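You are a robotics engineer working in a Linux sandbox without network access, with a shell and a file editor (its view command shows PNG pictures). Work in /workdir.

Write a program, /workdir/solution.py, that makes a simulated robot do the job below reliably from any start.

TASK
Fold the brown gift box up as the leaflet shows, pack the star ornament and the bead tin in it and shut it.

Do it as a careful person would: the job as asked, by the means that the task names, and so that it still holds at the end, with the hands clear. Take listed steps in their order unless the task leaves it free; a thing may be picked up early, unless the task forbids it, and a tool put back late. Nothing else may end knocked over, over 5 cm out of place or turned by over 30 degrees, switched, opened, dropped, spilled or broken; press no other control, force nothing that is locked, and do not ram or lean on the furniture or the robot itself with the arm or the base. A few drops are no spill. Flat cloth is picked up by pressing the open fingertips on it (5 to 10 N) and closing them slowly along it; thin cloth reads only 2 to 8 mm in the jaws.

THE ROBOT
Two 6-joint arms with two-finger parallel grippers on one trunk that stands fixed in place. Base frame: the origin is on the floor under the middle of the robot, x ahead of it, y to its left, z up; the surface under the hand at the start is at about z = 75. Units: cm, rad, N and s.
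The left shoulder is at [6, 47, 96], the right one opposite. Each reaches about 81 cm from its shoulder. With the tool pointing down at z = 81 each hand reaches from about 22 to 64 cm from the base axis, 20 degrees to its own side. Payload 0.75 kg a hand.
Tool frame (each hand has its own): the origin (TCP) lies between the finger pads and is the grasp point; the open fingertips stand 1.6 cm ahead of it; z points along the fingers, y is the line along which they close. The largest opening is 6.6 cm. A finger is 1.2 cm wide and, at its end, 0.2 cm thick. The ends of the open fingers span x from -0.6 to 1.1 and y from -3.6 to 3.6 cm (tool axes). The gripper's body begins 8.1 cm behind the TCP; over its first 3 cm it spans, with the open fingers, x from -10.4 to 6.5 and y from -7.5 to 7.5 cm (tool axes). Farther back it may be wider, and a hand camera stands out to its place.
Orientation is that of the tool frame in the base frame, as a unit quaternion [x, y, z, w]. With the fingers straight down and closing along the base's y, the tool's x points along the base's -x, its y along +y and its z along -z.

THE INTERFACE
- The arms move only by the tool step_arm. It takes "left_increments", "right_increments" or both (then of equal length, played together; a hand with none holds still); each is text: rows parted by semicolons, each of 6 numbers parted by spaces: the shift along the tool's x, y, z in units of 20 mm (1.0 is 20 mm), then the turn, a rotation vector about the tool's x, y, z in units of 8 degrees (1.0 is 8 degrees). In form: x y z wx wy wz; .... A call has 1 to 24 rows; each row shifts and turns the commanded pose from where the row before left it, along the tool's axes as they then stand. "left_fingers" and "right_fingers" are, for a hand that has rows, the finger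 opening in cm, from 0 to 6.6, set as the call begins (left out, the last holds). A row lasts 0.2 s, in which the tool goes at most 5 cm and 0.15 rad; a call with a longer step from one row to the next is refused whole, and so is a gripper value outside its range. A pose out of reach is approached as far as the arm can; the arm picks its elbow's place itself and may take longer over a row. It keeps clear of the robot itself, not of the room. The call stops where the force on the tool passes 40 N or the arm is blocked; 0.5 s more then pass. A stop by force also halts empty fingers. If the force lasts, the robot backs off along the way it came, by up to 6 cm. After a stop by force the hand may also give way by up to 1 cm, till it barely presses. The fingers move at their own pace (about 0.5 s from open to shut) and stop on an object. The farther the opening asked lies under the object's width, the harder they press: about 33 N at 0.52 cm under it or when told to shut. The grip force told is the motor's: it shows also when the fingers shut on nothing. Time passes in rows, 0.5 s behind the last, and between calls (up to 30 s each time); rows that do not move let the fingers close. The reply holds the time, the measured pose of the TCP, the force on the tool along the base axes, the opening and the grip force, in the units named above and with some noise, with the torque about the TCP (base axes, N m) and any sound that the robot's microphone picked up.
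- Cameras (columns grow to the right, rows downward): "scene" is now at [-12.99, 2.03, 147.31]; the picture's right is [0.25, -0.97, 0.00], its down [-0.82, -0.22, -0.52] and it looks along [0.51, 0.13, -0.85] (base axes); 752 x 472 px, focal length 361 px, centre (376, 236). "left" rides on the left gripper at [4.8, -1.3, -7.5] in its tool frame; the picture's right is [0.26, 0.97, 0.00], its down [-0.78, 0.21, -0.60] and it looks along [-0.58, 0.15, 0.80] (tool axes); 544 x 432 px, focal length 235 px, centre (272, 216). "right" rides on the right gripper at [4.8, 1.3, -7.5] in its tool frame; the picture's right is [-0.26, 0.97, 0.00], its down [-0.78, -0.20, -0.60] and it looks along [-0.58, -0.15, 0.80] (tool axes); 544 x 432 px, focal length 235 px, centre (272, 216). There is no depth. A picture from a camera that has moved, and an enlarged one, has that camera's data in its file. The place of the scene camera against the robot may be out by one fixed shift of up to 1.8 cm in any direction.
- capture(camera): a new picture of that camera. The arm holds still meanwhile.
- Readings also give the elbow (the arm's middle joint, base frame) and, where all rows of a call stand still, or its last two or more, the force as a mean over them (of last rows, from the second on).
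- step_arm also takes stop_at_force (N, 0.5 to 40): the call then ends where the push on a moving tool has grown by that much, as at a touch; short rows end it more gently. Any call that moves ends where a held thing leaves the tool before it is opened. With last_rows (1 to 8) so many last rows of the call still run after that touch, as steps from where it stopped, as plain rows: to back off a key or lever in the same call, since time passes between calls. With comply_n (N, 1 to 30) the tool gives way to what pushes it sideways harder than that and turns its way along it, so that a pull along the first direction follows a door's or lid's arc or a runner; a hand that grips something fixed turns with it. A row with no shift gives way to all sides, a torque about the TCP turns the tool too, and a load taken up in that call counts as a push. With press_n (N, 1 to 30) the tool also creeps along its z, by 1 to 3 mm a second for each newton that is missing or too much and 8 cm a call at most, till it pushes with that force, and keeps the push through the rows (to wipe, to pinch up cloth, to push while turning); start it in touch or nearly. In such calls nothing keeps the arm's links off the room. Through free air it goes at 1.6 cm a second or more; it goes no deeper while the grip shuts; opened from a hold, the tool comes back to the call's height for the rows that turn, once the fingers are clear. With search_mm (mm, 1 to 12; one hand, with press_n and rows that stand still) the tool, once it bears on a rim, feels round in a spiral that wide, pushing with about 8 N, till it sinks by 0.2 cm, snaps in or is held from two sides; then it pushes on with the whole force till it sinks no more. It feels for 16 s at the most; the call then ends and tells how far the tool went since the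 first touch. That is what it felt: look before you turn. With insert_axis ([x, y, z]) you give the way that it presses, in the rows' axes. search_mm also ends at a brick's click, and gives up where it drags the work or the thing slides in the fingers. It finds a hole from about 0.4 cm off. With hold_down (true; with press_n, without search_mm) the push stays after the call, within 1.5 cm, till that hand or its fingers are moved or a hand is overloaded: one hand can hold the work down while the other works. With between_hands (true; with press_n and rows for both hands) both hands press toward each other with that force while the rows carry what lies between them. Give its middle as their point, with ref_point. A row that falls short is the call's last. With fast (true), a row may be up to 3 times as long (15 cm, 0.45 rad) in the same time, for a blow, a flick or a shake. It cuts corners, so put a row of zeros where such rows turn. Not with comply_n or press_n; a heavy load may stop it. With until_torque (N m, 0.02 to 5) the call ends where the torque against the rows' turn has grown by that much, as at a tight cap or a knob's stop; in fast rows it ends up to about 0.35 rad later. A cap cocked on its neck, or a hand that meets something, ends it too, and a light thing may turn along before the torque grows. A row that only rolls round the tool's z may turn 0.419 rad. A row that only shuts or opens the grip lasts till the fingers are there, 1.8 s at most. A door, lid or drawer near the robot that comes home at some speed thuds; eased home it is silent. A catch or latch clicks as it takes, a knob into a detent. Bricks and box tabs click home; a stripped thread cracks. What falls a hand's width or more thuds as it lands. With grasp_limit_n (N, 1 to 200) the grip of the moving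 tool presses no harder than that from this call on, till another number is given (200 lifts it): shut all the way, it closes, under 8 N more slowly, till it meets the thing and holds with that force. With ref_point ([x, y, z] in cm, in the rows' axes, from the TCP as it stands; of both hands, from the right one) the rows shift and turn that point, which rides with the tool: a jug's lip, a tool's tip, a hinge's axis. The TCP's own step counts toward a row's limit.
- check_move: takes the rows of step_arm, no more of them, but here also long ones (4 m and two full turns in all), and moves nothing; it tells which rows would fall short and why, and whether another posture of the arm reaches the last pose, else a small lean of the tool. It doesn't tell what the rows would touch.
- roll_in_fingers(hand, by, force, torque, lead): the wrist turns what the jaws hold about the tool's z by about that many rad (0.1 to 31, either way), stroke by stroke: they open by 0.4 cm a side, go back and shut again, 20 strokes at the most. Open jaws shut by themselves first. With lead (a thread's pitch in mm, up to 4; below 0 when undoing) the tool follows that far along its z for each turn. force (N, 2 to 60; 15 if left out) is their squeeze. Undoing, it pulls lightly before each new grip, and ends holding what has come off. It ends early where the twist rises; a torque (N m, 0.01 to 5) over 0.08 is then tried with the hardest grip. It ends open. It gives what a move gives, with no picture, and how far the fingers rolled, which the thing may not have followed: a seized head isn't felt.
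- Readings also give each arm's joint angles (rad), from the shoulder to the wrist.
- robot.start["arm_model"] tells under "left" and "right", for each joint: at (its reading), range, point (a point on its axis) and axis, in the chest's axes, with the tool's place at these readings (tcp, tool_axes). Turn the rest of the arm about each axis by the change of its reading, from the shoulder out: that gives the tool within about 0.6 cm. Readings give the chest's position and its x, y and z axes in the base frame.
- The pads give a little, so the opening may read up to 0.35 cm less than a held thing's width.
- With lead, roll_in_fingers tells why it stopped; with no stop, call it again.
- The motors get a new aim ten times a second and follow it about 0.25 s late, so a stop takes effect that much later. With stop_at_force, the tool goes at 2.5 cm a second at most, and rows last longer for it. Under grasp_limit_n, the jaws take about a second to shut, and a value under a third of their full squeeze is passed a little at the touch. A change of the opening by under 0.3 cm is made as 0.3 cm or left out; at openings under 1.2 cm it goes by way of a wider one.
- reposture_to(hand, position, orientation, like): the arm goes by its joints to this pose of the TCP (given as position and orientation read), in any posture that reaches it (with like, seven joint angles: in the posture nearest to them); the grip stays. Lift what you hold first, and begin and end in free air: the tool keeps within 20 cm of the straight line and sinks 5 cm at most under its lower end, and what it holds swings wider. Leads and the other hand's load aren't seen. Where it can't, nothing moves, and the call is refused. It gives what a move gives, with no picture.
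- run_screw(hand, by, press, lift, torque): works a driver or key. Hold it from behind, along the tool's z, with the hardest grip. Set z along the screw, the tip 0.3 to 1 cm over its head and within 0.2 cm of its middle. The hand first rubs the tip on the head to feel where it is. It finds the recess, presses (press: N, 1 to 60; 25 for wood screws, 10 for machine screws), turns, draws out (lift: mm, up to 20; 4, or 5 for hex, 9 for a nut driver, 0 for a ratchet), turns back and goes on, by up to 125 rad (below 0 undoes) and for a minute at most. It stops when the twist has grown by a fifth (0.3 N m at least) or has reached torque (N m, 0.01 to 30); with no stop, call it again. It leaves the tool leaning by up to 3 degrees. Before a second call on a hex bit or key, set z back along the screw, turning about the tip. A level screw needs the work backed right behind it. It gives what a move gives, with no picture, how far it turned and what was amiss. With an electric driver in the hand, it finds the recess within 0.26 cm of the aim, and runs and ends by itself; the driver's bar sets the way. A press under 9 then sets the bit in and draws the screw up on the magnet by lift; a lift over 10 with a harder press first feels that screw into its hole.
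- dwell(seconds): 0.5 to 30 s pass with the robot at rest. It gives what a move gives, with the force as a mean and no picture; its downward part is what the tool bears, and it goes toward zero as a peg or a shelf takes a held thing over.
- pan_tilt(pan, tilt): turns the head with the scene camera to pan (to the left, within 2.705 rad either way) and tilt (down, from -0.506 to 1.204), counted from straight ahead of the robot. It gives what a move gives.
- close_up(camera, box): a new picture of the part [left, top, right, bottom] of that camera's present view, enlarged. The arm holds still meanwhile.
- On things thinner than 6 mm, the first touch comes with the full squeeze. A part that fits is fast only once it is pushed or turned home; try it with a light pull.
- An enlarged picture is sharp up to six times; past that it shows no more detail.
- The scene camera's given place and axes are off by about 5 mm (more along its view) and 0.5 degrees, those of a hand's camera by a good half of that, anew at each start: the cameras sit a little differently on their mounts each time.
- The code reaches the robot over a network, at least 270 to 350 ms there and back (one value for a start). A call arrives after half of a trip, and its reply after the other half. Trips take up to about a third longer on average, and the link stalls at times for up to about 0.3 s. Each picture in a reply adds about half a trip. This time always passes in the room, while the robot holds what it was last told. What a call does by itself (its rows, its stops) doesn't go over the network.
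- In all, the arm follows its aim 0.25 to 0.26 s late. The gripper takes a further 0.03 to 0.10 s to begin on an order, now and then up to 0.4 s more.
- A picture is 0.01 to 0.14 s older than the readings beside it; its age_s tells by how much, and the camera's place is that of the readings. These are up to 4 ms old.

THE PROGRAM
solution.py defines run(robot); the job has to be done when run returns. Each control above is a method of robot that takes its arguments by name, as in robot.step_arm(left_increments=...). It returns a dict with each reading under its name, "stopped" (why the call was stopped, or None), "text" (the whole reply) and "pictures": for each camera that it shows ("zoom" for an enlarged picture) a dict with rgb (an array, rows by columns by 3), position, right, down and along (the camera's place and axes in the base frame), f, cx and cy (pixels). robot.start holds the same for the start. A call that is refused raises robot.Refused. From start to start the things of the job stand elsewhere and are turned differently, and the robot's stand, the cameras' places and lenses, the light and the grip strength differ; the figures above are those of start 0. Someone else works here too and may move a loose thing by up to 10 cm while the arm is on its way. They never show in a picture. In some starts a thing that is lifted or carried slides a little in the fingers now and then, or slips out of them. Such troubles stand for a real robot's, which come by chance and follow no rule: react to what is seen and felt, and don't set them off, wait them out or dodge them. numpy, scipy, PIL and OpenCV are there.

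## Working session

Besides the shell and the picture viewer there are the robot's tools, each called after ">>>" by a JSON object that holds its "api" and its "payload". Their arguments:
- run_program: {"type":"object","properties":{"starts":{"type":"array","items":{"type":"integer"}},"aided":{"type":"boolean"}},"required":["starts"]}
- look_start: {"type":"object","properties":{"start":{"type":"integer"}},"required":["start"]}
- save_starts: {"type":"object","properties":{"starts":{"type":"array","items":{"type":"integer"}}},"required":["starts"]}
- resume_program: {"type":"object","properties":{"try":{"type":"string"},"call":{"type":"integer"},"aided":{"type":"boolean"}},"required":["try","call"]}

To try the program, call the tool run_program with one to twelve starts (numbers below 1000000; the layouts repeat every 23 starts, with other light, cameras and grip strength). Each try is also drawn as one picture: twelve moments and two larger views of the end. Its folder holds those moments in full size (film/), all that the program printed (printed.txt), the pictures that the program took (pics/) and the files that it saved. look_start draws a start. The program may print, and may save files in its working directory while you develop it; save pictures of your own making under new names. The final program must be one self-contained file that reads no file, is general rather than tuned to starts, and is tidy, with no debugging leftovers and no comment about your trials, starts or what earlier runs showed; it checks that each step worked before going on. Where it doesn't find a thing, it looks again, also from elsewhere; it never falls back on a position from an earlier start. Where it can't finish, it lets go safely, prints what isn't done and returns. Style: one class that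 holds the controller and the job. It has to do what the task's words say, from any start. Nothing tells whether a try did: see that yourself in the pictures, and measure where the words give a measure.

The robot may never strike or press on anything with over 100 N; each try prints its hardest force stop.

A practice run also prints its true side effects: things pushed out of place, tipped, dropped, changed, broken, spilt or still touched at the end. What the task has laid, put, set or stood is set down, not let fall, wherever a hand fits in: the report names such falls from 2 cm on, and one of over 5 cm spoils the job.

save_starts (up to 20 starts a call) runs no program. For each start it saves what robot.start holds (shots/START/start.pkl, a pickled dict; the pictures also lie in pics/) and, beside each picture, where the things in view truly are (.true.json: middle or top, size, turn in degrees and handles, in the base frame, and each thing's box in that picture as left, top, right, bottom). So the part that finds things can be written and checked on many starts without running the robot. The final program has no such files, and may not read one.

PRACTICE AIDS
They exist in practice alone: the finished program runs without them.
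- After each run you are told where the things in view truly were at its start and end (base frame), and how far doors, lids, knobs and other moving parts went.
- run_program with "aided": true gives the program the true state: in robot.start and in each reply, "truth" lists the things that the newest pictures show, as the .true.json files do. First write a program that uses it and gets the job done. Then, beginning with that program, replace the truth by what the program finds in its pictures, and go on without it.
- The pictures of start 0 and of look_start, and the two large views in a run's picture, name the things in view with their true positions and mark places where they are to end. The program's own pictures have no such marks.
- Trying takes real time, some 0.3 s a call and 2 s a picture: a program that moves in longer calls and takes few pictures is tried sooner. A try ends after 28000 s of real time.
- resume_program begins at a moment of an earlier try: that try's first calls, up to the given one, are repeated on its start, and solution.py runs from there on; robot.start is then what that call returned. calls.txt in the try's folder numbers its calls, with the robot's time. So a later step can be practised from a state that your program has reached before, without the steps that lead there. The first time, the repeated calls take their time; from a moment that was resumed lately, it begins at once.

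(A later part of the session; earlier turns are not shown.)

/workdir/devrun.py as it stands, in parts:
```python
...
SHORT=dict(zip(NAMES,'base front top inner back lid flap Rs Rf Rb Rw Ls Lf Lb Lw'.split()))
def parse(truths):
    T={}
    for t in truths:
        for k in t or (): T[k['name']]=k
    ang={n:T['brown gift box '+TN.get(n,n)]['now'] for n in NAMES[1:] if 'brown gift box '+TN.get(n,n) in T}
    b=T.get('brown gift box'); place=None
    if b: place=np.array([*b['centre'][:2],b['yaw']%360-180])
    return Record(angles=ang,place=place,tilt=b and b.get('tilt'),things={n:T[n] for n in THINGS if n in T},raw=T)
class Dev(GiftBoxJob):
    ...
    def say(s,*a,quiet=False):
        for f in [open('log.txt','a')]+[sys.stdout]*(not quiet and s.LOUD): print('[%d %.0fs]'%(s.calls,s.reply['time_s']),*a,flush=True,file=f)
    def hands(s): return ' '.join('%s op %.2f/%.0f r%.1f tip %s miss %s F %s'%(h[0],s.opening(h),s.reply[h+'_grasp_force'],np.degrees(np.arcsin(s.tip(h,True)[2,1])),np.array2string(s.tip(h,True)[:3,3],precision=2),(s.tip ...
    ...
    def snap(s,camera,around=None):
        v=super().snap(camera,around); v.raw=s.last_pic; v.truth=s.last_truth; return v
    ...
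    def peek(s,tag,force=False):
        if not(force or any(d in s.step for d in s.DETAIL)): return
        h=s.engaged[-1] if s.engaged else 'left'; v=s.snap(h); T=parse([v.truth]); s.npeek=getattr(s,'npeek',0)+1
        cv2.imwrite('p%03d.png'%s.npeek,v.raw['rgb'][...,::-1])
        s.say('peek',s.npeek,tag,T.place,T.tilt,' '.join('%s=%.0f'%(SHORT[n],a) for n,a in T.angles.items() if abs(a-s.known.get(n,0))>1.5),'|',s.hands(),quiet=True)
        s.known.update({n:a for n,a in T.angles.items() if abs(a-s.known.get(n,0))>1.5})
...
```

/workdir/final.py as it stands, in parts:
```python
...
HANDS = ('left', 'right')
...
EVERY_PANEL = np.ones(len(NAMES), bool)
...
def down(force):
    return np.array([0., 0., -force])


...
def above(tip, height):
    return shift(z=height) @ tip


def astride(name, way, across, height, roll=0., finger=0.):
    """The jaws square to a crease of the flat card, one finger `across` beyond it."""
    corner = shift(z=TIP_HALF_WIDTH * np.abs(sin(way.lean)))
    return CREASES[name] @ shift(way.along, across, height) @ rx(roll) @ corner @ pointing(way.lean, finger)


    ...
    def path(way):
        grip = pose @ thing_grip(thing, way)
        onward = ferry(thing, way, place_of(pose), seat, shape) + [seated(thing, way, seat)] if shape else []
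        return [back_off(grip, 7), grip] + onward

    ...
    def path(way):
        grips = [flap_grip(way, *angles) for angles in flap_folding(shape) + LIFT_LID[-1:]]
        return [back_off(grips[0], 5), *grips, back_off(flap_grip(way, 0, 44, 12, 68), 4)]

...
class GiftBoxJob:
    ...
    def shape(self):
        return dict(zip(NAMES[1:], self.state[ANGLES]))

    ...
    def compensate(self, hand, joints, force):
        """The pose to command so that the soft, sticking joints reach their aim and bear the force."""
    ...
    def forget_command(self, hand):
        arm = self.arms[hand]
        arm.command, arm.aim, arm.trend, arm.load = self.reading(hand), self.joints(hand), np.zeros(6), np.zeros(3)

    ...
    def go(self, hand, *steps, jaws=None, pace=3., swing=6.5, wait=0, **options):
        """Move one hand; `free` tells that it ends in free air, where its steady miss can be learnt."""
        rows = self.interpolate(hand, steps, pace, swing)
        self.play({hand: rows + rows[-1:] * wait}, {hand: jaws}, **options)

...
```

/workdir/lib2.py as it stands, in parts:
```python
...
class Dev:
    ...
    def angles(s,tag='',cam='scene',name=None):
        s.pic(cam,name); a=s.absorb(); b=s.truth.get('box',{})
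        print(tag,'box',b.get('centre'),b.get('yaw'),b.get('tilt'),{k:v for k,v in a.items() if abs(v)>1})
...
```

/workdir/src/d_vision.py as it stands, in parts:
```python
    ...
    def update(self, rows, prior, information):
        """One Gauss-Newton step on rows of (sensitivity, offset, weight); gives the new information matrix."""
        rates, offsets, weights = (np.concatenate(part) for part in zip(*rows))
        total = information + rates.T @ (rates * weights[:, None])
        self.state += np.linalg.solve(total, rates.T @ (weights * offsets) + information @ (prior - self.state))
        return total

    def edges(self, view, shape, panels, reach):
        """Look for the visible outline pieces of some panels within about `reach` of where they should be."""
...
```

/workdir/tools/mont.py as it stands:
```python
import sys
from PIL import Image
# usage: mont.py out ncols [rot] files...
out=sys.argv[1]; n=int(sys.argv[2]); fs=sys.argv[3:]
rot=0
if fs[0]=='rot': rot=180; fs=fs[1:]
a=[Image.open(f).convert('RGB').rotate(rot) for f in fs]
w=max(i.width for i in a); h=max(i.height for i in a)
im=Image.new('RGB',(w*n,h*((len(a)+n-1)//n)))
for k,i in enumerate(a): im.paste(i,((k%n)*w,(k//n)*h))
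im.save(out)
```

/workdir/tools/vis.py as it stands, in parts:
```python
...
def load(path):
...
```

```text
truly, at the start (base frame, cm): brown gift box middle [44.8, -3.0, 75.1], turned 159.0 degrees; star ornament middle [44.9, 24.0, 76.4], turned -77.0 degrees; brown gift box inside top [44.8, -3.2, 75.3], turned 159.0 degrees; bead tin middle [54.2, 24.5, 76.4], turned -87.0 degrees; brown gift box right front ear middle [39.2, 10.7, 75.1], turned to -0.0 degrees (shut 90.0, open 0.0); brown gift box right back ear middle [31.5, -9.3, 75.1], turned to 0.0 degrees (shut 90.0, open 0.0); folded yellow t-shirt middle [40.0, 41.5, 78.1], turned -89.0 degrees; ornament board middle [49.7, 24.3, 75.3], turned -87.0 degrees; brown gift box right side middle [35.3, 0.6, 75.1], turned to -0.0 degrees (shut 90.0, open 0.0); brown gift box back wall middle [41.0, -13.0, 75.1], turned to -0.0 degrees (shut 90.0, open 0.0); folded red t-shirt middle [41.0, 41.9, 76.0], turned -91.0 degrees; brown gift box right lid wing middle [28.6, -19.6, 75.1], turned to 0.0 degrees (shut 90.0, open 0.0); brown gift box inner wall middle [50.7, 12.3, 75.1], turned to 0.0 degrees (shut 90.0, open 0.0); brown gift box lid middle [37.3, -22.6, 75.1], turned to 0.0 degrees (shut 90.0, open 0.0); brown gift box wall top middle [49.7, 9.7, 75.1], turned to -0.0 degrees (shut 90.0, open 0.0); brown gift box front wall middle [48.7, 7.0, 75.1], turned to -0.0 degrees (shut 90.0, open 0.0)
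truly, at the end (base frame, cm): brown gift box middle [37.5, 3.2, 75.1], turned -171.0 degrees; brown gift box inside top [37.5, 3.0, 75.3], turned -171.0 degrees; folded yellow t-shirt middle [40.0, 41.5, 78.1], turned -89.0 degrees; paint dabber middle [39.0, -39.5, 78.9], turned 90.0 degrees; folded red t-shirt middle [41.0, 41.9, 76.0], turned -91.0 degrees; orange beaker middle [49.0, -41.0, 77.3], turned 90.0 degrees; brown gift box wall top middle [36.3, 11.0, 80.2], turned to 91.2 degrees (shut 90.0, open 0.0); ornament board middle [49.4, 24.2, 75.3], turned -88.0 degrees; brown gift box front wall middle [36.2, 11.3, 77.7], turned to 89.4 degrees (shut 90.0, open 0.0); brown gift box inner wall middle [36.3, 10.6, 77.7], turned to 88.0 degrees (shut 90.0, open 0.0); brown gift box lid flap middle [36.4, 10.1, 77.9], turned to 86.5 degrees (shut 90.0, open 0.0)
truly, parts that move: brown gift box right front ear turns from 90 (shut) to 0 (open) degrees: -0 at the start, -5 to 148 on the way, 89.6 at the end; brown gift box right back ear turns from 90 (shut) to 0 (open) degrees: 0 at the start, -5.1 to 147.5 on the way, 89.5 at the end; brown gift box right side turns from 90 (shut) to 0 (open) degrees: -0 at the start, -0 to 138.2 on the way, 91 at the end; brown gift box back wall turns from 90 (shut) to 0 (open) degrees: -0 at the start, -2.4 to 90.5 on the way, 87.6 at the end; brown gift box right lid wing turns from 90 (shut) to 0 (open) degrees: 0 at the start, 0 to 153 on the way, 89.2 at the end; brown gift box inner wall turns from 90 (shut) to 0 (open) degrees: 0 at the start, 0 to 136.9 on the way, 88 at the end; brown gift box lid turns from 90 (shut) to 0 (open) degrees: 0 at the start, -0.8 to 93.2 on the way, 93.2 at the end; brown gift box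 wall top turns from 90 (shut) to 0 (open) degrees: -0 at the start, -0.2 to 92.5 on the way, 91.2 at the end
The box is folded, packed and shut.
[740 1657s] END real 1403

start 115: the program ran to its end; ended at 1555 s after 688 calls; force stops 0; side effects: none; picture: runs/083_start115/film.png
truly, at the start (base frame, cm): brown gift box middle [42.7, -3.7, 75.1], turned 168.0 degrees; star ornament middle [35.1, 19.8, 76.4], turned -58.0 degrees; brown gift box inside top [42.7, -3.9, 75.3], turned 168.0 degrees; bead tin middle [43.7, 23.2, 76.4], turned -68.0 degrees; brown gift box right side middle [32.7, -1.6, 75.1], turned to -0.0 degrees (shut 90.0, open 0.0); brown gift box right back ear middle [30.6, -12.1, 75.1], turned to 0.0 degrees (shut 90.0, open 0.0); brown gift box back wall middle [40.5, -14.2, 75.1], turned to -0.0 degrees (shut 90.0, open 0.0); brown gift box right front ear middle [35.0, 8.9, 75.1], turned to -0.0 degrees (shut 90.0, open 0.0); brown gift box right lid wing middle [29.4, -22.6, 75.1], turned to 0.0 degrees (shut 90.0, open 0.0); brown gift box lid middle [38.4, -24.2, 75.1], turned to 0.0 degrees (shut 90.0, open 0.0); brown gift box front wall middle [44.9, 6.8, 75.1], turned to -0.0 degrees (shut 90.0, open 0.0); brown gift box left side middle [52.7, -5.8, 75.1], turned to -0.0 degrees (shut 90.0, open 0.0); brown gift box left back ear middle [50.5, -16.3, 75.1], turned to 0.0 degrees (shut 90.0, open 0.0); ornament board middle [39.5, 21.5, 75.3], turned -68.0 degrees; brown gift box wall top middle [45.5, 9.6, 75.1], turned to -0.0 degrees (shut 90.0, open 0.0); folded yellow t-shirt middle [40.0, 41.5, 78.1], turned -89.0 degrees
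truly, at the end (base frame, cm): brown gift box middle [37.4, 3.1, 75.1], turned -165.0 degrees; brown gift box inside top [37.4, 2.9, 75.3], turned -165.0 degrees; folded yellow t-shirt middle [40.0, 41.5, 78.1], turned -89.0 degrees; paint dabber middle [39.0, -39.5, 78.9], turned 90.0 degrees; folded red t-shirt middle [41.0, 41.9, 76.0], turned -91.0 degrees; orange beaker middle [49.0, -41.0, 77.3], turned 90.0 degrees; ornament board middle [39.5, 21.5, 75.3], turned -68.0 degrees; brown gift box wall top middle [35.4, 10.7, 80.2], turned to 92.2 degrees (shut 90.0, open 0.0); brown gift box front wall middle [35.3, 11.0, 77.7], turned to 89.5 degrees (shut 90.0, open 0.0); brown gift box right front ear middle [30.8, 9.5, 77.7], turned to 89.6 degrees (shut 90.0, open 0.0); brown gift box inner wall middle [35.5, 10.3, 77.7], turned to 87.0 degrees (shut 90.0, open 0.0); brown gift box lid flap middle [35.6, 9.9, 78.0], turned to 86.8 degrees (shut 90.0, open 0.0)
truly, parts that move: brown gift box right side turns from 90 (shut) to 0 (open) degrees: -0 at the start, -0 to 135.9 on the way, 89.5 at the end; brown gift box right back ear turns from 90 (shut) to 0 (open) degrees: 0 at the start, -2 to 146.9 on the way, 89.4 at the end; brown gift box back wall turns from 90 (shut) to 0 (open) degrees: -0 at the start, -1.6 to 90.5 on the way, 87.5 at the end; brown gift box right front ear turns from 90 (shut) to 0 (open) degrees: -0 at the start, -1.9 to 148.3 on the way, 89.6 at the end; brown gift box right lid wing turns from 90 (shut) to 0 (open) degrees: 0 at the start, 0 to 152.6 on the way, 89.3 at the end; brown gift box lid turns from 90 (shut) to 0 (open) degrees: 0 at the start, -0.7 to 92.9 on the way, 92.9 at the end; brown gift box front wall turns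 from 90 (shut) to 0 (open) degrees: -0 at the start, -1.6 to 90.7 on the way, 89.5 at the end; brown gift box left side turns from 90 (shut) to 0 (open) degrees: -0 at the start, -0 to 136.8 on the way, 90.5 at the end
The box is folded, packed and shut.
[688 1554s] END real 1236

start 116: the program ran to its end; ended at 1876 s after 829 calls; force stops 0; side effects: none; picture: runs/083_start116/film.png
truly, at the start (base frame, cm): brown gift box middle [50.9, -16.5, 75.1], turned -176.0 degrees; star ornament middle [41.8, 10.1, 76.4], turned -79.0 degrees; brown gift box inside top [50.9, -16.6, 75.3], turned -176.0 degrees; bead tin middle [51.1, 10.3, 76.4], turned -89.0 degrees; brown gift box right side middle [40.7, -17.1, 75.1], turned to -0.0 degrees (shut 90.0, open 0.0); brown gift box right front ear middle [40.0, -6.4, 75.1], turned to -0.0 degrees (shut 90.0, open 0.0); ornament board middle [46.6, 10.2, 75.3], turned -89.0 degrees; folded yellow t-shirt middle [45.0, 26.5, 78.1], turned -89.0 degrees; brown gift box right back ear middle [41.4, -27.8, 75.1], turned to 0.0 degrees (shut 90.0, open 0.0); brown gift box inner wall middle [49.8, 0.0, 75.1], turned to 0.0 degrees (shut 90.0, open 0.0); brown gift box front wall middle [50.2, -5.7, 75.1], turned to -0.0 degrees (shut 90.0, open 0.0); folded red t-shirt middle [46.0, 26.9, 76.0], turned -91.0 degrees; brown gift box wall top middle [50.0, -2.9, 75.1], turned to -0.0 degrees (shut 90.0, open 0.0); brown gift box back wall middle [51.6, -27.2, 75.1], turned to -0.0 degrees (shut 90.0, open 0.0); brown gift box right lid wing middle [43.2, -38.3, 75.1], turned to 0.0 degrees (shut 90.0, open 0.0); brown gift box left side middle [61.1, -15.8, 75.1], turned to -0.0 degrees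 (shut 90.0, open 0.0)
truly, at the end (base frame, cm): brown gift box middle [40.2, -6.2, 75.1], turned -177.0 degrees; brown gift box inside top [40.3, -6.4, 75.3], turned -177.0 degrees; paint dabber middle [44.0, -54.5, 78.9], turned 90.0 degrees; folded yellow t-shirt middle [45.0, 26.5, 78.1], turned -89.0 degrees; folded red t-shirt middle [46.0, 26.9, 76.0], turned -91.0 degrees; brown gift box right back ear middle [35.8, -14.3, 77.7], turned to 89.4 degrees (shut 90.0, open 0.0); brown gift box back wall middle [40.6, -14.5, 77.7], turned to 87.5 degrees (shut 90.0, open 0.0); orange beaker middle [54.0, -56.0, 77.3], turned 90.0 degrees; brown gift box right lid wing middle [33.1, -7.0, 78.3], turned to 90.5 degrees (shut 90.0, open 0.0); brown gift box right side middle [32.6, -6.6, 77.7], turned to 89.7 degrees (shut 90.0, open 0.0); brown gift box lid middle [40.3, -6.9, 80.2], turned to 92.6 degrees (shut 90.0, open 0.0)
truly, parts that move: brown gift box right side turns from 90 (shut) to 0 (open) degrees: -0 at the start, -0 to 133.7 on the way, 89.7 at the end; brown gift box right front ear turns from 90 (shut) to 0 (open) degrees: -0 at the start, -1.6 to 145.8 on the way, 89.6 at the end; brown gift box right back ear turns from 90 (shut) to 0 (open) degrees: 0 at the start, -0.2 to 147.7 on the way, 89.4 at the end; brown gift box inner wall turns from 90 (shut) to 0 (open) degrees: 0 at the start, -1.1 to 132.5 on the way, 85.6 at the end; brown gift box front wall turns from 90 (shut) to 0 (open) degrees: -0 at the start, -1.4 to 90.6 on the way, 89.5 at the end; brown gift box wall top turns from 90 (shut) to 0 (open) degrees: -0 at the start, -0.1 to 95.1 on the way, 93.6 at the end; brown gift box back wall turns from 90 (shut) to 0 (open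) degrees: -0 at the start, -2.2 to 90.5 on the way, 87.5 at the end; brown gift box right lid wing turns from 90 (shut) to 0 (open) degrees: 0 at the start, -0.1 to 153.5 on the way, 90.5 at the end
Trying to fold the front up and roll it in: the tabs have not clicked.
Trying to fold the front up and roll it in: the left jaws hold 4.5 cm.
The box is folded, packed and shut.
[829 1875s] END real 1551

start 129: the program ran to its end; ended at 1703 s after 764 calls; force stops 0; side effects: none; picture: runs/083_start129/film.png
truly, at the start (base frame, cm): brown gift box middle [42.9, -14.9, 75.1], turned -150.0 degrees; star ornament middle [43.5, 9.1, 76.4], turned -80.0 degrees; brown gift box inside top [43.0, -15.0, 75.3], turned -150.0 degrees; bead tin middle [52.7, 9.3, 76.4], turned -90.0 degrees; folded yellow t-shirt middle [40.0, 26.5, 78.1], turned -89.0 degrees; folded red t-shirt middle [41.0, 26.9, 76.0], turned -91.0 degrees; ornament board middle [48.2, 9.2, 75.3], turned -90.0 degrees; brown gift box inner wall middle [34.8, -0.6, 75.1], turned to 0.0 degrees (shut 90.0, open 0.0); brown gift box left front ear middle [46.5, -0.5, 75.1], turned to -0.0 degrees (shut 90.0, open 0.0); brown gift box wall top middle [36.2, -3.0, 75.1], turned to -0.0 degrees (shut 90.0, open 0.0); brown gift box front wall middle [37.6, -5.5, 75.1], turned to -0.0 degrees (shut 90.0, open 0.0); brown gift box right side middle [34.0, -19.9, 75.1], turned to -0.0 degrees (shut 90.0, open 0.0); brown gift box right front ear middle [28.7, -10.6, 75.1], turned to -0.0 degrees (shut 90.0, open 0.0); brown gift box right back ear middle [39.3, -29.2, 75.1], turned to 0.0 degrees (shut 90.0, open 0.0); brown gift box left side middle [51.8, -9.8, 75.1], turned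 to -0.0 degrees (shut 90.0, open 0.0); blue t-shirt middle [65.6, 30.0, 77.8], its own corners (two of the hem, then the upper outer ends) [[63.8, 23.7, 75.2], [72.5, 26.6, 75.2], [75.2, 29.6, 75.1], [57.4, 25.6, 75.1]], the middle of its top edge [67.7, 40.0, 75.2], 20% lying open
truly, at the end (base frame, cm): brown gift box middle [36.5, -7.3, 75.1], turned -179.0 degrees; brown gift box inside top [36.6, -7.5, 75.3], turned -179.0 degrees; paint dabber middle [39.0, -54.5, 78.9], turned 90.0 degrees; folded yellow t-shirt middle [40.0, 26.5, 78.1], turned -89.0 degrees; folded red t-shirt middle [41.0, 26.9, 76.0], turned -91.0 degrees; orange beaker middle [49.0, -56.0, 77.3], turned 90.0 degrees; brown gift box back wall middle [36.7, -15.6, 77.7], turned to 87.7 degrees (shut 90.0, open 0.0); brown gift box lid middle [36.6, -8.1, 79.9], turned to 94.8 degrees (shut 90.0, open 0.0); brown gift box right lid wing middle [29.3, -8.0, 77.9], turned to 88.6 degrees (shut 90.0, open 0.0); brown gift box right side middle [28.9, -7.5, 77.7], turned to 91.0 degrees (shut 90.0, open 0.0)
truly, parts that move: brown gift box inner wall turns from 90 (shut) to 0 (open) degrees: 0 at the start, -0.9 to 128.5 on the way, 88 at the end; brown gift box left front ear turns from 90 (shut) to 0 (open) degrees: -0 at the start, -1.2 to 147.8 on the way, 89.6 at the end; brown gift box wall top turns from 90 (shut) to 0 (open) degrees: -0 at the start, -0.1 to 94.5 on the way, 91.2 at the end; brown gift box front wall turns from 90 (shut) to 0 (open) degrees: -0 at the start, -1.2 to 90.6 on the way, 89.5 at the end; brown gift box right side turns from 90 (shut) to 0 (open) degrees: -0 at the start, -0 to 137.6 on the way, 91 at the end; brown gift box right front ear turns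 from 90 (shut) to 0 (open) degrees: -0 at the start, -4.1 to 145.8 on the way, 89.6 at the end; brown gift box right back ear turns from 90 (shut) to 0 (open) degrees: 0 at the start, -4.3 to 147.1 on the way, 89.5 at the end; brown gift box left side turns from 90 (shut) to 0 (open) degrees: -0 at the start, -0 to 135.2 on the way, 89.7 at the end
The box is folded, packed and shut.
[764 1702s] END real 1418

start 130: the program ran to its end; ended at 1634 s after 747 calls; force stops 0; side effects: none; picture: runs/083_start130/film.png
truly, at the start (base frame, cm): brown gift box middle [48.1, -17.0, 75.1], turned -168.0 degrees; star ornament middle [46.3, 9.2, 76.4], turned -79.0 degrees; brown gift box inside top [48.2, -17.2, 75.3], turned -168.0 degrees; bead tin middle [55.6, 9.4, 76.4], turned -89.0 degrees; brown gift box right side middle [38.1, -19.2, 75.1], turned to -0.0 degrees (shut 90.0, open 0.0); brown gift box right back ear middle [40.4, -29.6, 75.1], turned to 0.0 degrees (shut 90.0, open 0.0); brown gift box right front ear middle [35.9, -8.7, 75.1], turned to -0.0 degrees (shut 90.0, open 0.0); brown gift box back wall middle [50.4, -27.5, 75.1], turned to -0.0 degrees (shut 90.0, open 0.0); brown gift box front wall middle [45.9, -6.5, 75.1], turned to -0.0 degrees (shut 90.0, open 0.0); brown gift box wall top middle [45.3, -3.7, 75.1], turned to -0.0 degrees (shut 90.0, open 0.0); brown gift box inner wall middle [44.6, -0.9, 75.1], turned to 0.0 degrees (shut 90.0, open 0.0); brown gift box right lid wing middle [43.7, -39.7, 75.1], turned to 0.0 degrees (shut 90.0, open 0.0); brown gift box left side middle [58.1, -14.8, 75.1], turned to -0.0 degrees (shut 90.0, open 0.0); brown gift box lid middle [52.6, -37.5, 75.1], turned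 to 0.0 degrees (shut 90.0, open 0.0); brown gift box left back ear middle [60.4, -25.3, 75.1], turned to 0.0 degrees (shut 90.0, open 0.0); brown gift box left front ear middle [55.8, -4.3, 75.1], turned to -0.0 degrees (shut 90.0, open 0.0)
truly, at the end (base frame, cm): brown gift box middle [41.0, -7.3, 75.1], turned -172.0 degrees; brown gift box inside top [41.1, -7.5, 75.3], turned -172.0 degrees; paint dabber middle [44.0, -54.5, 78.9], turned 90.0 degrees; folded yellow t-shirt middle [45.0, 26.5, 78.1], turned -89.0 degrees; folded red t-shirt middle [46.0, 27.0, 76.0], turned -91.0 degrees; brown gift box right back ear middle [37.3, -15.7, 77.7], turned to 89.4 degrees (shut 90.0, open 0.0); brown gift box back wall middle [42.2, -15.5, 77.7], turned to 87.5 degrees (shut 90.0, open 0.0); orange beaker middle [54.0, -56.0, 77.3], turned 90.0 degrees; brown gift box right lid wing middle [34.0, -8.7, 78.2], turned to 90.4 degrees (shut 90.0, open 0.0); brown gift box right side middle [33.4, -8.3, 77.7], turned to 89.3 degrees (shut 90.0, open 0.0); brown gift box lid middle [41.1, -8.0, 80.2], turned to 92.7 degrees (shut 90.0, open 0.0)
truly, parts that move: brown gift box right side turns from 90 (shut) to 0 (open) degrees: -0 at the start, -0 to 134.3 on the way, 89.3 at the end; brown gift box right back ear turns from 90 (shut) to 0 (open) degrees: 0 at the start, -0.1 to 146.7 on the way, 89.4 at the end; brown gift box right front ear turns from 90 (shut) to 0 (open) degrees: -0 at the start, -0.9 to 142.6 on the way, 89.6 at the end; brown gift box back wall turns from 90 (shut) to 0 (open) degrees: -0 at the start, -2.9 to 90.5 on the way, 87.5 at the end; brown gift box front wall turns from 90 (shut) to 0 (open) degrees: -0 at the start, -1.5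 to 90.7 on the way, 89.4 at the end; brown gift box wall top turns from 90 (shut) to 0 (open) degrees: -0 at the start, -0.1 to 94.5 on the way, 91 at the end; brown gift box inner wall turns from 90 (shut) to 0 (open) degrees: 0 at the start, 0 to 133.6 on the way, 88.2 at the end; brown gift box right lid wing turns from 90 (shut) to 0 (open) degrees: 0 at the start, 0 to 153 on the way, 90.4 at the end
The box is folded, packed and shut.
[747 1634s] END real 1415

start 131: the program ran to its end; ended at 1823 s after 816 calls; force stops 0; side effects: gift box roll is still touched; picture: runs/083_start131/film.png
truly, at the start (base frame, cm): brown gift box middle [50.5, -13.9, 75.1], turned -178.0 degrees; star ornament middle [44.9, 14.8, 76.4], turned -86.0 degrees; brown gift box inside top [50.5, -14.1, 75.3], turned -178.0 degrees; bead tin middle [54.1, 13.9, 76.4], turned -96.0 degrees; brown gift box right side middle [40.3, -14.3, 75.1], turned to -0.0 degrees (shut 90.0, open 0.0); brown gift box right front ear middle [39.9, -3.6, 75.1], turned to -0.0 degrees (shut 90.0, open 0.0); brown gift box right back ear middle [40.8, -25.0, 75.1], turned to 0.0 degrees (shut 90.0, open 0.0); brown gift box front wall middle [50.1, -3.2, 75.1], turned to -0.0 degrees (shut 90.0, open 0.0); brown gift box wall top middle [50.0, -0.3, 75.1], turned to -0.0 degrees (shut 90.0, open 0.0); brown gift box inner wall middle [49.9, 2.6, 75.1], turned to 0.0 degrees (shut 90.0, open 0.0); brown gift box back wall middle [51.0, -24.6, 75.1], turned to -0.0 degrees (shut 90.0, open 0.0); brown gift box right lid wing middle [42.2, -35.5, 75.1], turned to 0.0 degrees (shut 90.0, open 0.0)
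truly, at the end (base frame, cm): brown gift box middle [26.0, 47.4, 94.8], turned 180.0 degrees; star ornament middle [21.6, 45.4, 89.2], turned -9.0 degrees; bead tin middle [26.3, 44.9, 88.4], turned -32.0 degrees; brown gift box wall top middle [25.8, 43.8, 103.4], turned to 75.5 degrees (shut 90.0, open 0.0); brown gift box inner wall middle [25.8, 46.1, 102.6], turned to 103.4 degrees (shut 90.0, open 0.0); brown gift box front wall middle [25.8, 46.4, 103.3], turned to 89.6 degrees (shut 90.0, open 0.0); brown gift box left side middle [33.7, 44.9, 95.5], turned to 89.3 degrees (shut 90.0, open 0.0); brown gift box right side middle [18.4, 44.9, 95.1], turned to 89.9 degrees (shut 90.0, open 0.0); brown gift box left back ear middle [31.1, 43.4, 87.4], turned to 84.4 degrees (shut 90.0, open 0.0); brown gift box right back ear middle [21.4, 43.4, 87.2], turned to 85.4 degrees (shut 90.0, open 0.0); brown gift box back wall middle [26.3, 44.1, 84.9], turned to 33.1 degrees (shut 90.0, open 0.0); brown gift box left lid wing middle [33.6, 34.2, 81.9], turned to 88.1 degrees (shut 90.0, open 0.0); brown gift box right lid wing middle [19.2, 34.3, 81.6], turned to 91.7 degrees (shut 90.0, open 0.0); brown gift box lid middle [26.4, 35.3, 80.1], turned to 23.0 degrees (shut 90.0, open 0.0); brown gift box lid flap middle [26.4, 26.8, 78.6], turned to 69.0 degrees (shut 90.0, open 0.0); paint dabber middle [44.0, -49.5, 78.9], turned 90.0 degrees
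truly, parts that move: brown gift box right side turns from 90 (shut) to 0 (open) degrees: -0 at the start, -0 to 138.5 on the way, 89.9 at the end; brown gift box right front ear turns from 90 (shut) to 0 (open) degrees: -0 at the start, -5.4 to 148.1 on the way, 89.6 at the end; brown gift box right back ear turns from 90 (shut) to 0 (open) degrees: 0 at the start, -5.6 to 147.7 on the way, 85.4 at the end; brown gift box front wall turns from 90 (shut) to 0 (open) degrees: -0 at the start, -1.7 to 90.6 on the way, 89.6 at the end; brown gift box wall top turns from 90 (shut) to 0 (open) degrees: -0 at the start, -0.1 to 93.8 on the way, 75.5 at the end; brown gift box inner wall turns from 90 (shut) to 0 (open) degrees: 0 at the start, -1 to 129 on the way, 103.4 at the end; brown gift box back wall turns from 90 (shut) to 0 (open) degrees: -0 at the start, -2.7 to 90.5 on the way, 33.1 at the end; brown gift box right lid wing turns from 90 (shut) to 0 (open) degrees: 0 at the start, 0 to 154.3 on the way, 91.7 at the end
Trying to shut the lid: the lid has not followed.
Stopped: the box does not look as it should.
Not done: shut the lid
[816 1822s] END real 1513
```

```bash
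cd /workdir; tail -32 runs/083_start111/log.txt | cut -c1-200; echo; awk '/BEGIN shut/{f=1} f' runs/083_start131/log.txt | cut -c1-210
```

```text
[5 10s] fit 1 s 0s true [45.6  3.5 12. ] perr [-0.5 -1.3  0.1]  | 
[8 17s] fit 2 l 0s true [45.6  3.5 12. ] perr [-0.8  0.  -0.7]  | 
[11 28s] fit 3 r 0s true [45.6  3.5 12. ] perr [-0.7  0.5 -0. ]  | 
[13 34s] GOAL fold the right side up lack 77 real 402
[13 34s] BEGIN pinch right side [44.9  4.  12. ] cost 0.8 ['left 6 7.5 180']
[16 69s] fit 4 ls 0s true [45.6  3.5 12. ] perr [ 0.  -0.4  0.4]  | 
[18 72s]   move l op 6.59/0 r-1.9 tip [-10.28   5.94   1.1 ] miss [ 0.1 -0.1 -0.2] F [ 2 -5 -2]
[19 73s]   move l op 6.59/0 r-2.0 tip [-10.32   6.05   1.2 ] miss [ 0.   0.  -0.1] F [ 2 -4 -2]
[20 76s]   move l op 6.51/0 r-7.0 tip [-10.34   6.15   0.32] miss [-0.   0.1 -0.1] F [ 2 -3 20]
[21 78s]   move l op 6.59/0 r1.6 tip [-10.2    6.14   0.22] miss [ 0.1  0.1 -0.1] F [-1 -2 20]
[22 79s]   move l op 6.59/0 r-1.9 tip [-10.24   6.14   0.04] miss [ 0.1  0.1 -0. ] F [ 3 -6 16]
[23 81s]   move l op 5.73/8 r-1.8 tip [-10.02   6.22   0.01] miss [-0.1  0.2 -0. ] F [-1  0 24]
[24 86s]   move l op 4.10/0 r40.5 tip [-8.54  6.21  1.47] miss [ 0.7  0.2 -0.7] F [ 1  0 19]
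[26 91s]   move l op 4.25/0 r41.5 tip [-8.82  6.26  3.16] miss [ 0.4  0.3 -0.3] F [ 3 -4 -3]
[30 99s] fit 5 sl 1s true [45.2  3.8 13. ] perr [ 0.1 -0.3 -0.3]  | Rs=6(-0)
[30 99s] GOAL fold the right side up lack 71 real 424
[30 99s] BEGIN pinch right side [45.3  3.5 12.7] cost 0.8 ['left 6 7.5 180']
[33 104s] fit 6 ls 0s true [45.2  3.8 13. ] perr [ 0.1 -0.3 -0.3]  | 
[35 109s]   move l op 6.47/0 r-7.1 tip [-10.31   6.14   0.29] miss [ 0.   0.1 -0.2] F [ 2 -4 18]
[36 112s]   move l op 6.55/0 r1.3 tip [-10.21   6.08   0.18] miss [ 0.1  0.1 -0.1] F [ 0 -2 17]
[37 113s]   move l op 6.59/0 r-0.4 tip [-10.22   6.09   0.1 ] miss [ 0.1  0.1 -0. ] F [ 2 -5 15]
[38 115s]   move l op 5.69/10 r-0.8 tip [-9.92  6.14  0.06] miss [-0.   0.1 -0. ] F [-1  0 22]
[39 120s]   move l op 4.88/12 r42.6 tip [-9.49  6.21  1.61] miss [-0.3  0.2 -0.6] F [-5  8 25]
[41 125s]   move l op 4.88/0 r43.2 tip [-9.4   6.03  3.06] miss [-0.2  0.  -0.4] F [ 4 -5 -2]
[53 142s] END real 450

[771 1742s] BEGIN shut [42.5 -2.5  0.3] cost 0.2 ['right 0 0', 'left 0 0 0 -60 0', 'left 0 0']
[771 1742s] bear left 0.0 0.0 0.0 -60.0 0.0
[774 1748s] fit 86 ls 0s true [42.4 -2.6  0. ] perr [0.1 0.2 0.4]  | Rb=87(+6)
[776 1751s]   move l op 0.00/18 r0.4 tip [0.27 7.62 6.29] miss [ 0.3  0.3 -0.1] F [-4  4  0]
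[777 1752s]   move l op 0.00/18 r-0.3 tip [-0.13  7.4   6.43] miss [-0.1  0.1  0. ] F [ 5 -6 -1]
[778 1754s]   move l op 0.00/17 r0.2 tip [-0.2   7.56  5.33] miss [-0.2  0.2 -0.3] F [ 3 -3 30]
[780 1759s]   move l op 0.00/18 r-0.3 tip [-0.15  7.28  6.94] miss [-0.2 -0.1 -0.2] F [ 0  0 -2]
[782 1764s]   move l op 0.00/18 r-50.0 tip [-0.18  7.58  6.06] miss [-0.2 -0.  -0.3] F [0 0 1]
[783 1765s]   move l op 0.00/17 r-50.4 tip [0.21 7.3  7.06] miss [ 0.2 -0.3  0.7] F [ 1 -1 -2]
[784 1766s]   move l op 0.00/18 r-50.0 tip [-0.21  7.6   6.01] miss [-0.2  0.  -0.3] F [ 1 -2  0]
[785 1768s]   move l op 0.00/18 r-49.9 tip [-0.28  7.57  5.4 ] miss [-0.3 -0.  -0.1] F [-2  1 17]
[787 1773s] fit 87 r 0s true [42.4 -2.5  0. ] perr [0.1 0.2 0.6]  | 
[789 1776s]   move l op 0.00/19 r-49.8 tip [-0.31  7.45  5.34] miss [-0.3 -0.1 -0.2] F [-1  0 16] r op 5.40/0 r72.8 tip [ -0.03 -21.85   8.05] miss [-0.  -0.1 -0.2] F [ 3  1 -3]
[790 1777s]   move l op 0.00/20 r-49.8 tip [-0.31  7.45  5.34] miss [-0.3 -0.1 -0.2] F [-1 -1 15] r op 5.40/0 r72.9 tip [ -0.01 -21.66   8.28] miss [-0.   0.1  0.1] F [ 0 -1 -2]
[791 1778s]   move l op 0.00/19 r-49.8 tip [-0.31  7.45  5.34] miss [-0.3 -0.1 -0.2] F [-1  0 15] r op 5.40/0 r73.0 tip [  0.01 -21.14   8.7 ] miss [ 0.   0.  -0.1] F [ 3 -1 -3]
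[792 1782s]   move l op 0.00/19 r-49.8 tip [-0.31  7.44  5.34] miss [-0.3 -0.1 -0.2] F [ 0  0 15] r op 5.38/0 r67.1 tip [  0.21 -13.96  10.48] miss [0.2 0.1 0.2] F [ 1  0 -2]
[793 1784s]   move l op 0.00/19 r-49.8 tip [-0.31  7.44  5.34] miss [-0.3 -0.1 -0.2] F [-1  1 16] r op 5.38/0 r66.1 tip [ -0.11 -11.49   7.08] miss [-0.1  0.1  0.1] F [-2 -2  2]
[794 1785s]   move l op 0.00/19 r-49.8 tip [-0.31  7.44  5.34] miss [-0.3 -0.1 -0.2] F [-1 -1 16] r op 5.38/0 r65.7 tip [-0.16 -9.47  6.47] miss [-0.2  0.3 -0. ] F [-3 -3  3]
[795 1787s]   move l op 0.00/18 r-49.8 tip [-0.31  7.43  5.34] miss [-0.3 -0.1 -0.2] F [-1  0 16] r op 5.38/0 r65.8 tip [ 0.05 -8.2   6.31] miss [ 0.   0.  -0.1] F [-2 -5  3]
[796 1788s]   move l op 0.00/19 r-49.8 tip [-0.31  7.43  5.33] miss [-0.3 -0.1 -0.2] F [ 0  0 16] r op 5.40/0 r66.5 tip [ 0.09 -7.48  5.87] miss [ 0.1 -0.1 -0.3] F [-2 -4  3]
[797 1789s]   move l op 0.00/19 r-49.8 tip [-0.31  7.43  5.33] miss [-0.3 -0.1 -0.2] F [-1  1 16] r op 5.40/0 r59.4 tip [ 0.09 -7.16  5.64] miss [ 0.1 -0.1 -0.2] F [ 1 -3 -1]
[798 1790s]   move l op 0.00/19 r-49.8 tip [-0.31  7.43  5.33] miss [-0.3 -0.1 -0.2] F [-1  0 15] r op 5.42/0 r54.8 tip [ 0.11 -6.92  5.29] miss [ 0.1 -0.1 -0.2] F [-1 -2  0]
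[799 1791s]   move l op 0.00/19 r-49.8 tip [-0.31  7.43  5.33] miss [-0.3 -0.1 -0.2] F [-1  1 16] r op 5.43/1 r49.8 tip [ 0.11 -6.75  4.96] miss [ 0.1 -0.1 -0.2] F [-1 -1  1]
[800 1792s]   move l op 0.00/19 r-49.8 tip [-0.31  7.43  5.33] miss [-0.3 -0.1 -0.2] F [ 0 -1 16] r op 5.43/1 r49.5 tip [ 0.1  -6.75  4.93] miss [ 0.1 -0.1 -0.2] F [2 1 3]
[801 1794s]   move l op 0.00/20 r-50.1 tip [ 0.25 11.42  8.7 ] miss [0.3 0.1 0.2] F [ 2 -1 -3] r op 5.38/0 r49.4 tip [ 0.02 -6.87  4.82] miss [ 0.  -0.2 -0.3] F [1 0 0]
[804 1798s] fit 88 ls 2s true [42.2  3.4  0. ] perr [ 0.3 -5.4 -0.2] TILT40 | back=80(+10) lid=36(-35) flap=69(+3) Rf=90(+6) Rb=89(+4)
[805 1805s]   move r op 5.40/0 r73.0 tip [ -0.01 -21.47   8.32] miss [-0.   0.1 -0. ] F [1 0 2]
[805 1805s] TROUBLE shut the lid the lid has not followed @ ['shut', 'tuck_flap']
[816 1822s] fit 89 s 3s true [26.  47.4  0. ] perr [ 20.  -38.4  -5.5] TILT79 | front=90(+5) back=33(+50) lid=23(+72) flap=69(-13) Rb=85(+7)
[816 1822s] fit 90 s 11s true [26.  47.4  0. ] perr [ 21.9 -38.5  -5.8] TILT79 | front=90(+6) top=76(+14) inner=103(-12) back=33(+66) lid=23(+67) flap=69(-19) Rs=90(-34) Rb=85(+8) Rw=92(+0) Ls=89(+21) Lb=84(+6)
[816 1822s] END real 1513
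```

```bash
cd /workdir; ls runs/083_start111/pics | tail -12; ls runs/083_start131/pics | tail -8; python tools/mont.py m.png 2 $(ls runs/083_start111/pics/*left.png | tail -2) $(ls runs/083_start131/pics/*left.png | tail -2)
```

```text
056_left.json
056_left.png
058_zoom.json
058_zoom.png
061_scene.json
061_scene.png
063_scene.json
063_scene.png
065_scene.json
065_scene.png
067_scene.json
067_scene.png
867_zoom.json
867_zoom.png
869_scene.json
869_scene.png
871_scene.json
871_scene.png
872_zoom.json
872_zoom.png
```

View /workdir/m.png

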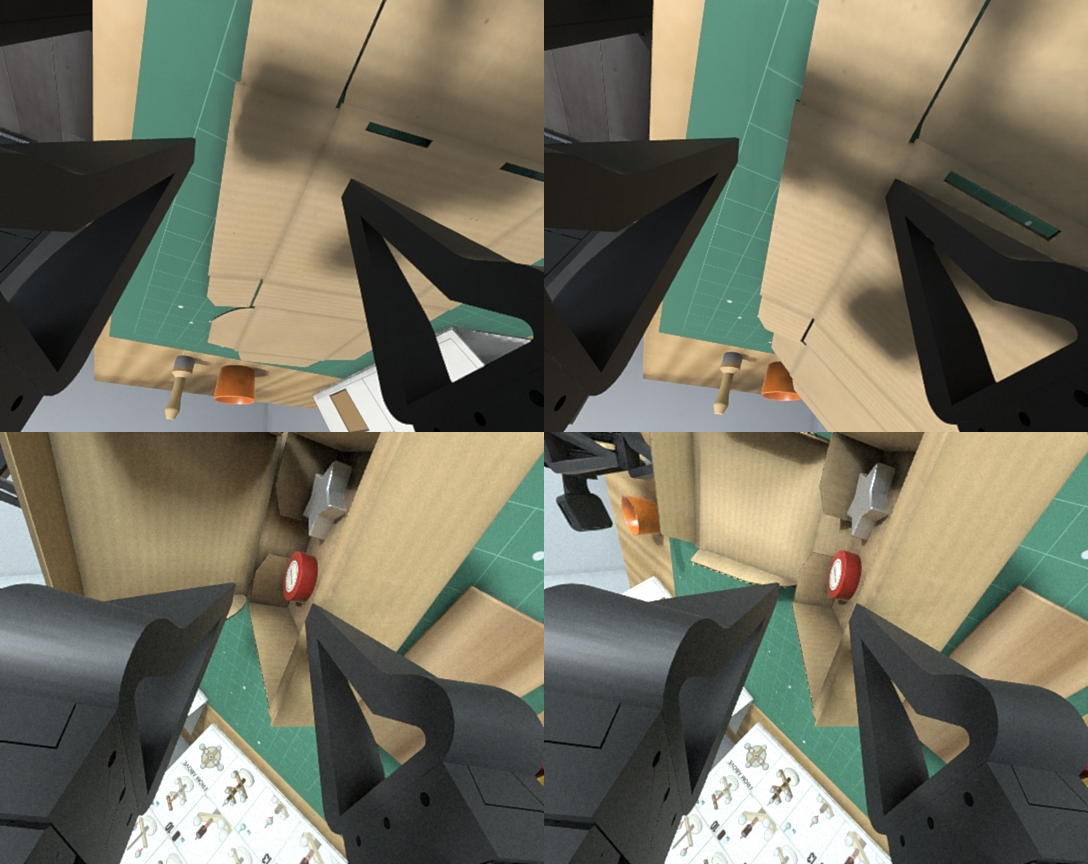

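```bash
cd /workdir; sed -n 30,46p runs/083_start111/calls.txt | cut -c1-260; ls runs/083_start111; awk 'NR>=797&&NR<=806' runs/083_start131/calls.txt | cut -c1-200
```

```text
30 98.9 s close_up
31 104.5 s step_arm
32 104.8 s capture
33 105.3 s close_up
34 106.7 s step_arm
35 109.2 s step_arm
36 111.8 s step_arm
37 112.8 s step_arm
38 114.9 s step_arm
39 119.6 s step_arm
40 122.9 s dwell
41 124.8 s step_arm
42 127.2 s step_arm
43 127.5 s capture
44 132.4 s step_arm
45 132.7 s close_up
46 134.3 s pan_tilt
calls.txt
ck13.pkl
ck30.pkl
film
film.png
fit001.pkl
fit002.pkl
fit003.pkl
fit004.pkl
fit005.pkl
fit006.pkl
log.txt
pics
printed.txt
solution.py
797 1789.3 s step_arm
798 1790.4 s step_arm
799 1791.4 s step_arm
800 1792.5 s step_arm
801 1794.3 s step_arm
802 1797.6 s step_arm
803 1798.0 s capture
804 1798.5 s close_up
805 1805.0 s step_arm
806 1806.5 s step_arm
```

```bash
cd /workdir; cat > exp.py <<'E'
import sys; sys.path.insert(0,'/workdir')
from devrun import *
def revive(robot,ck,fit=None):
    s=Dev(robot); s.REPAIR=False; s.LOUD=True; st=pickle.load(open(ck,'rb')); st.pop('goal'); st.pop('t0'); st.pop('reply')
    [st.pop(k,None) for k in list(st) if k.isupper()]; s.__dict__.update(st); s.reply={**robot.start}
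    if fit:
        r=pickle.load(open(fit,'rb')); s.state,s.spread=r['after'],r['spread']
    for h in HANDS:
        s.forget_command(h); s.arms[h].command=s.compensate(h,s.arms[h].aim,np.zeros(3))
    return s
def ratio(s,v,panels=EVERY_PANEL):
    f=s.edges(v,s.shape(),panels,.12); n=(f.size*f.open).sum(); return '%.2f of %.0f'%((f.size*f.open*f.strength).sum()/max(1,n),n)
def look(s,h,tag):
    v=s.snap(h); T=parse([v.truth]); s.npeek=getattr(s,'npeek',0)+1; cv2.imwrite('p%03d.png'%s.npeek,v.raw['rgb'][...,::-1])
    b=T.raw.get('brown gift box'); s.say('look',s.npeek,tag,b and (b['centre'],b['tilt']),' '.join('%s=%.0f'%(SHORT[n],a) for n,a in T.angles.items() if abs(a)>2),'|',s.hands()); return v
E
cat > solution.py <<'E'
import sys; sys.path.insert(0,'/workdir')
from exp import *
def run(robot):
    s=revive(robot,'/workdir/runs/083_start111/ck30.pkl','/workdir/runs/083_start111/fit006.pkl')
    h='left'; s.arms[h].flip=180; s.engaged=[h]; way=Record(hand=h,along=6,lean=7.5,flip=180); name='right side'
    v=look(s,h,'start'); print(ratio(s,v)); v=s.snap('scene'); print(ratio(s,v))
    def pivot(height,roll,opening,across=-.5): return astride(name,way,across,height,roll,-opening/2)
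    s.go(h,pivot(.5,0,6.6),pace=1); look(s,h,'down')
    s.go(h,pivot(.4,0,1.2),jaws=1.2,pace=1); look(s,h,'narrow')
    for roll in (-10,-20,-30):
        p=astride(name,way,.7,.3,roll,.6); s.go(h,(p,down(12)),pace=1); look(s,h,'lever %d'%roll)
    s.go(h,above(p,2),pace=1); look(s,h,'up')
    s.go(h,above(p,4),pace=1); look(s,h,'up')
E
```

```text
(no output)
```

>>> {"api": "resume_program", "payload": {"try": "083_start111", "call": 42, "aided": true}}

```text
start 111: the program ran to its end; ended at 143 s after 16 calls; force stops 0; side effects: none; picture: runs/084_start111/film.png
truly, at the start (base frame, cm): brown gift box middle [45.6, 3.5, 75.1], turned -168.0 degrees; star ornament middle [39.9, 29.6, 76.4], turned -85.0 degrees; brown gift box inside top [45.6, 3.3, 75.3], turned -168.0 degrees; bead tin middle [49.1, 28.8, 76.4], turned -95.0 degrees; brown gift box right side middle [35.6, 1.3, 75.1], turned to -0.0 degrees (shut 90.0, open 0.0); brown gift box right back ear middle [37.9, -9.1, 75.1], turned to 0.0 degrees (shut 90.0, open 0.0); brown gift box right front ear middle [33.3, 11.8, 75.1], turned to -0.0 degrees (shut 90.0, open 0.0); brown gift box back wall middle [47.9, -7.0, 75.1], turned to -0.0 degrees (shut 90.0, open 0.0); brown gift box front wall middle [43.3, 14.0, 75.1], turned to -0.0 degrees (shut 90.0, open 0.0); ornament board middle [44.6, 29.2, 75.3], turned -95.0 degrees; brown gift box inner wall middle [42.1, 19.6, 75.1], turned to 0.0 degrees (shut 90.0, open 0.0); brown gift box right lid wing middle [41.2, -19.2, 75.1], turned to 0.0 degrees (shut 90.0, open 0.0); brown gift box wall top middle [42.7, 16.8, 75.1], turned to -0.0 degrees (shut 90.0, open 0.0); folded yellow t-shirt middle [40.0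, 46.5, 78.1], turned -89.0 degrees; brown gift box left side middle [55.6, 5.7, 75.1], turned to -0.0 degrees (shut 90.0, open 0.0); brown gift box lid middle [50.1, -17.0, 75.1], turned to 0.0 degrees (shut 90.0, open 0.0)
truly, at the end (base frame, cm): brown gift box middle [45.8, 4.4, 75.2], turned -167.0 degrees; star ornament middle [39.9, 29.6, 76.4], turned -85.0 degrees; brown gift box inside top [45.8, 4.3, 75.3], turned -167.0 degrees; bead tin middle [49.1, 28.8, 76.4], turned -95.0 degrees; brown gift box right side middle [36.0, 2.1, 76.0], turned to 19.1 degrees (shut 90.0, open 0.0); brown gift box right front ear middle [33.5, 12.6, 76.0], turned to 1.2 degrees (shut 90.0, open 0.0); brown gift box front wall middle [43.3, 14.9, 75.2], turned to 0.6 degrees (shut 90.0, open 0.0); brown gift box wall top middle [42.6, 17.7, 75.2], turned to 0.1 degrees (shut 90.0, open 0.0); brown gift box inner wall middle [42.0, 20.4, 75.2], turned to 0.0 degrees (shut 90.0, open 0.0); brown gift box right back ear middle [38.5, -8.3, 76.0], turned to 0.0 degrees (shut 90.0, open 0.0); brown gift box back wall middle [48.3, -6.0, 75.2], turned to -0.1 degrees (shut 90.0, open 0.0); brown gift box left side middle [55.7, 6.8, 75.2], turned to -0.1 degrees (shut 90.0, open 0.0); brown gift box left front ear middle [53.2, 17.2, 75.2], turned to 0.3 degrees (shut 90.0, open 0.0); ornament board middle [44.6, 29.2, 75.3], turned -95.0 degrees; brown gift box left back ear middle [58.2, -3.6, 75.2], turned to -0.0 degrees (shut 90.0, open 0.0); brown gift box right lid wing middle [41.8, -18.4, 75.2], turned to 0.8 degrees (shut 90.0, open 0.0)
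truly, parts that move: brown gift box right side turns from 90 (shut) to 0 (open) degrees: -0 at the start, -0 to 49.5 on the way, 19.1 at the end; brown gift box right back ear turns from 90 (shut) to 0 (open) degrees: 0 at the start, 0 to 0 on the way, 0 at the end; brown gift box right front ear turns from 90 (shut) to 0 (open) degrees: -0 at the start, -0 to 1.5 on the way, 1.2 at the end; brown gift box back wall turns from 90 (shut) to 0 (open) degrees: -0 at the start, -3.3 to 3.4 on the way, -0.1 at the end; brown gift box front wall turns from 90 (shut) to 0 (open) degrees: -0 at the start, -0 to 1.4 on the way, 0.6 at the end; brown gift box inner wall turns from 90 (shut) to 0 (open) degrees: 0 at the start, 0 to 0 on the way, 0 at the end; brown gift box right lid wing turns from 90 (shut) to 0 (open) degrees: 0 at the start, 0 to 0.8 on the way, 0.8 at the end; brown gift box wall top turns from 90 (shut) to 0 (open) degrees: -0 at the start, -0 to 0.1 on the way, 0.1 at the end
[31 127s] look 1 start ([44.0, 3.5, 84.3], 40) back=-3 Rs=24 | l op 6.59/0 r0.2 tip [-10.56   5.95   4.21] miss [0. 0. 0.] F [ 2 -5 -2]
0.04 of 92
0.02 of 156
[34 130s] look 2 down ([44.6, 3.7, 81.0], 36) Rs=24 | l op 6.59/0 r-0.7 tip [-10.22   5.98   1.22] miss [ 0.2 -0.   0.6] F [0 0 2]
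[36 133s] look 3 narrow ([45.3, 3.9, 81.0], 37) Rs=25 | l op 3.82/0 r-0.5 tip [-7.64  6.03  1.22] miss [0.1 0.  0.8] F [-2  4  1]
[38 135s] look 4 lever -10 ([45.8, 4.4, 75.5], 2) Rs=12 | l op 1.13/0 r-10.1 tip [-7.96  6.66  0.57] miss [-0.2  0.7  0.1] F [ 1 -2  4]
[40 137s] look 5 lever -20 ([45.6, 4.4, 76.9], 13) back=3 Rs=12 | l op 1.09/0 r-19.7 tip [-8.19  6.63  0.4 ] miss [-0.4  0.6 -0.2] F [ 1 -4  2]
[42 138s] look 6 lever -30 ([45.6, 4.4, 76.7], 12) back=3 Rs=12 | l op 1.09/0 r-29.6 tip [-8.29  6.64  0.43] miss [-0.4  0.6 -0.2] F [-1  0 10]
[44 140s] look 7 up ([45.8, 4.4, 75.2], 0) Rs=19 | l op 1.13/0 r-30.6 tip [-8.03  6.4   3.02] miss [-0.2  0.4  0.4] F [ 1 -1 -3]
[46 142s] look 8 up ([45.8, 4.4, 75.2], 0) Rs=19 | l op 1.13/0 r-30.7 tip [-7.99  6.16  5.35] miss [-0.1  0.2  0.7] F [ 0 -1 -3]
```

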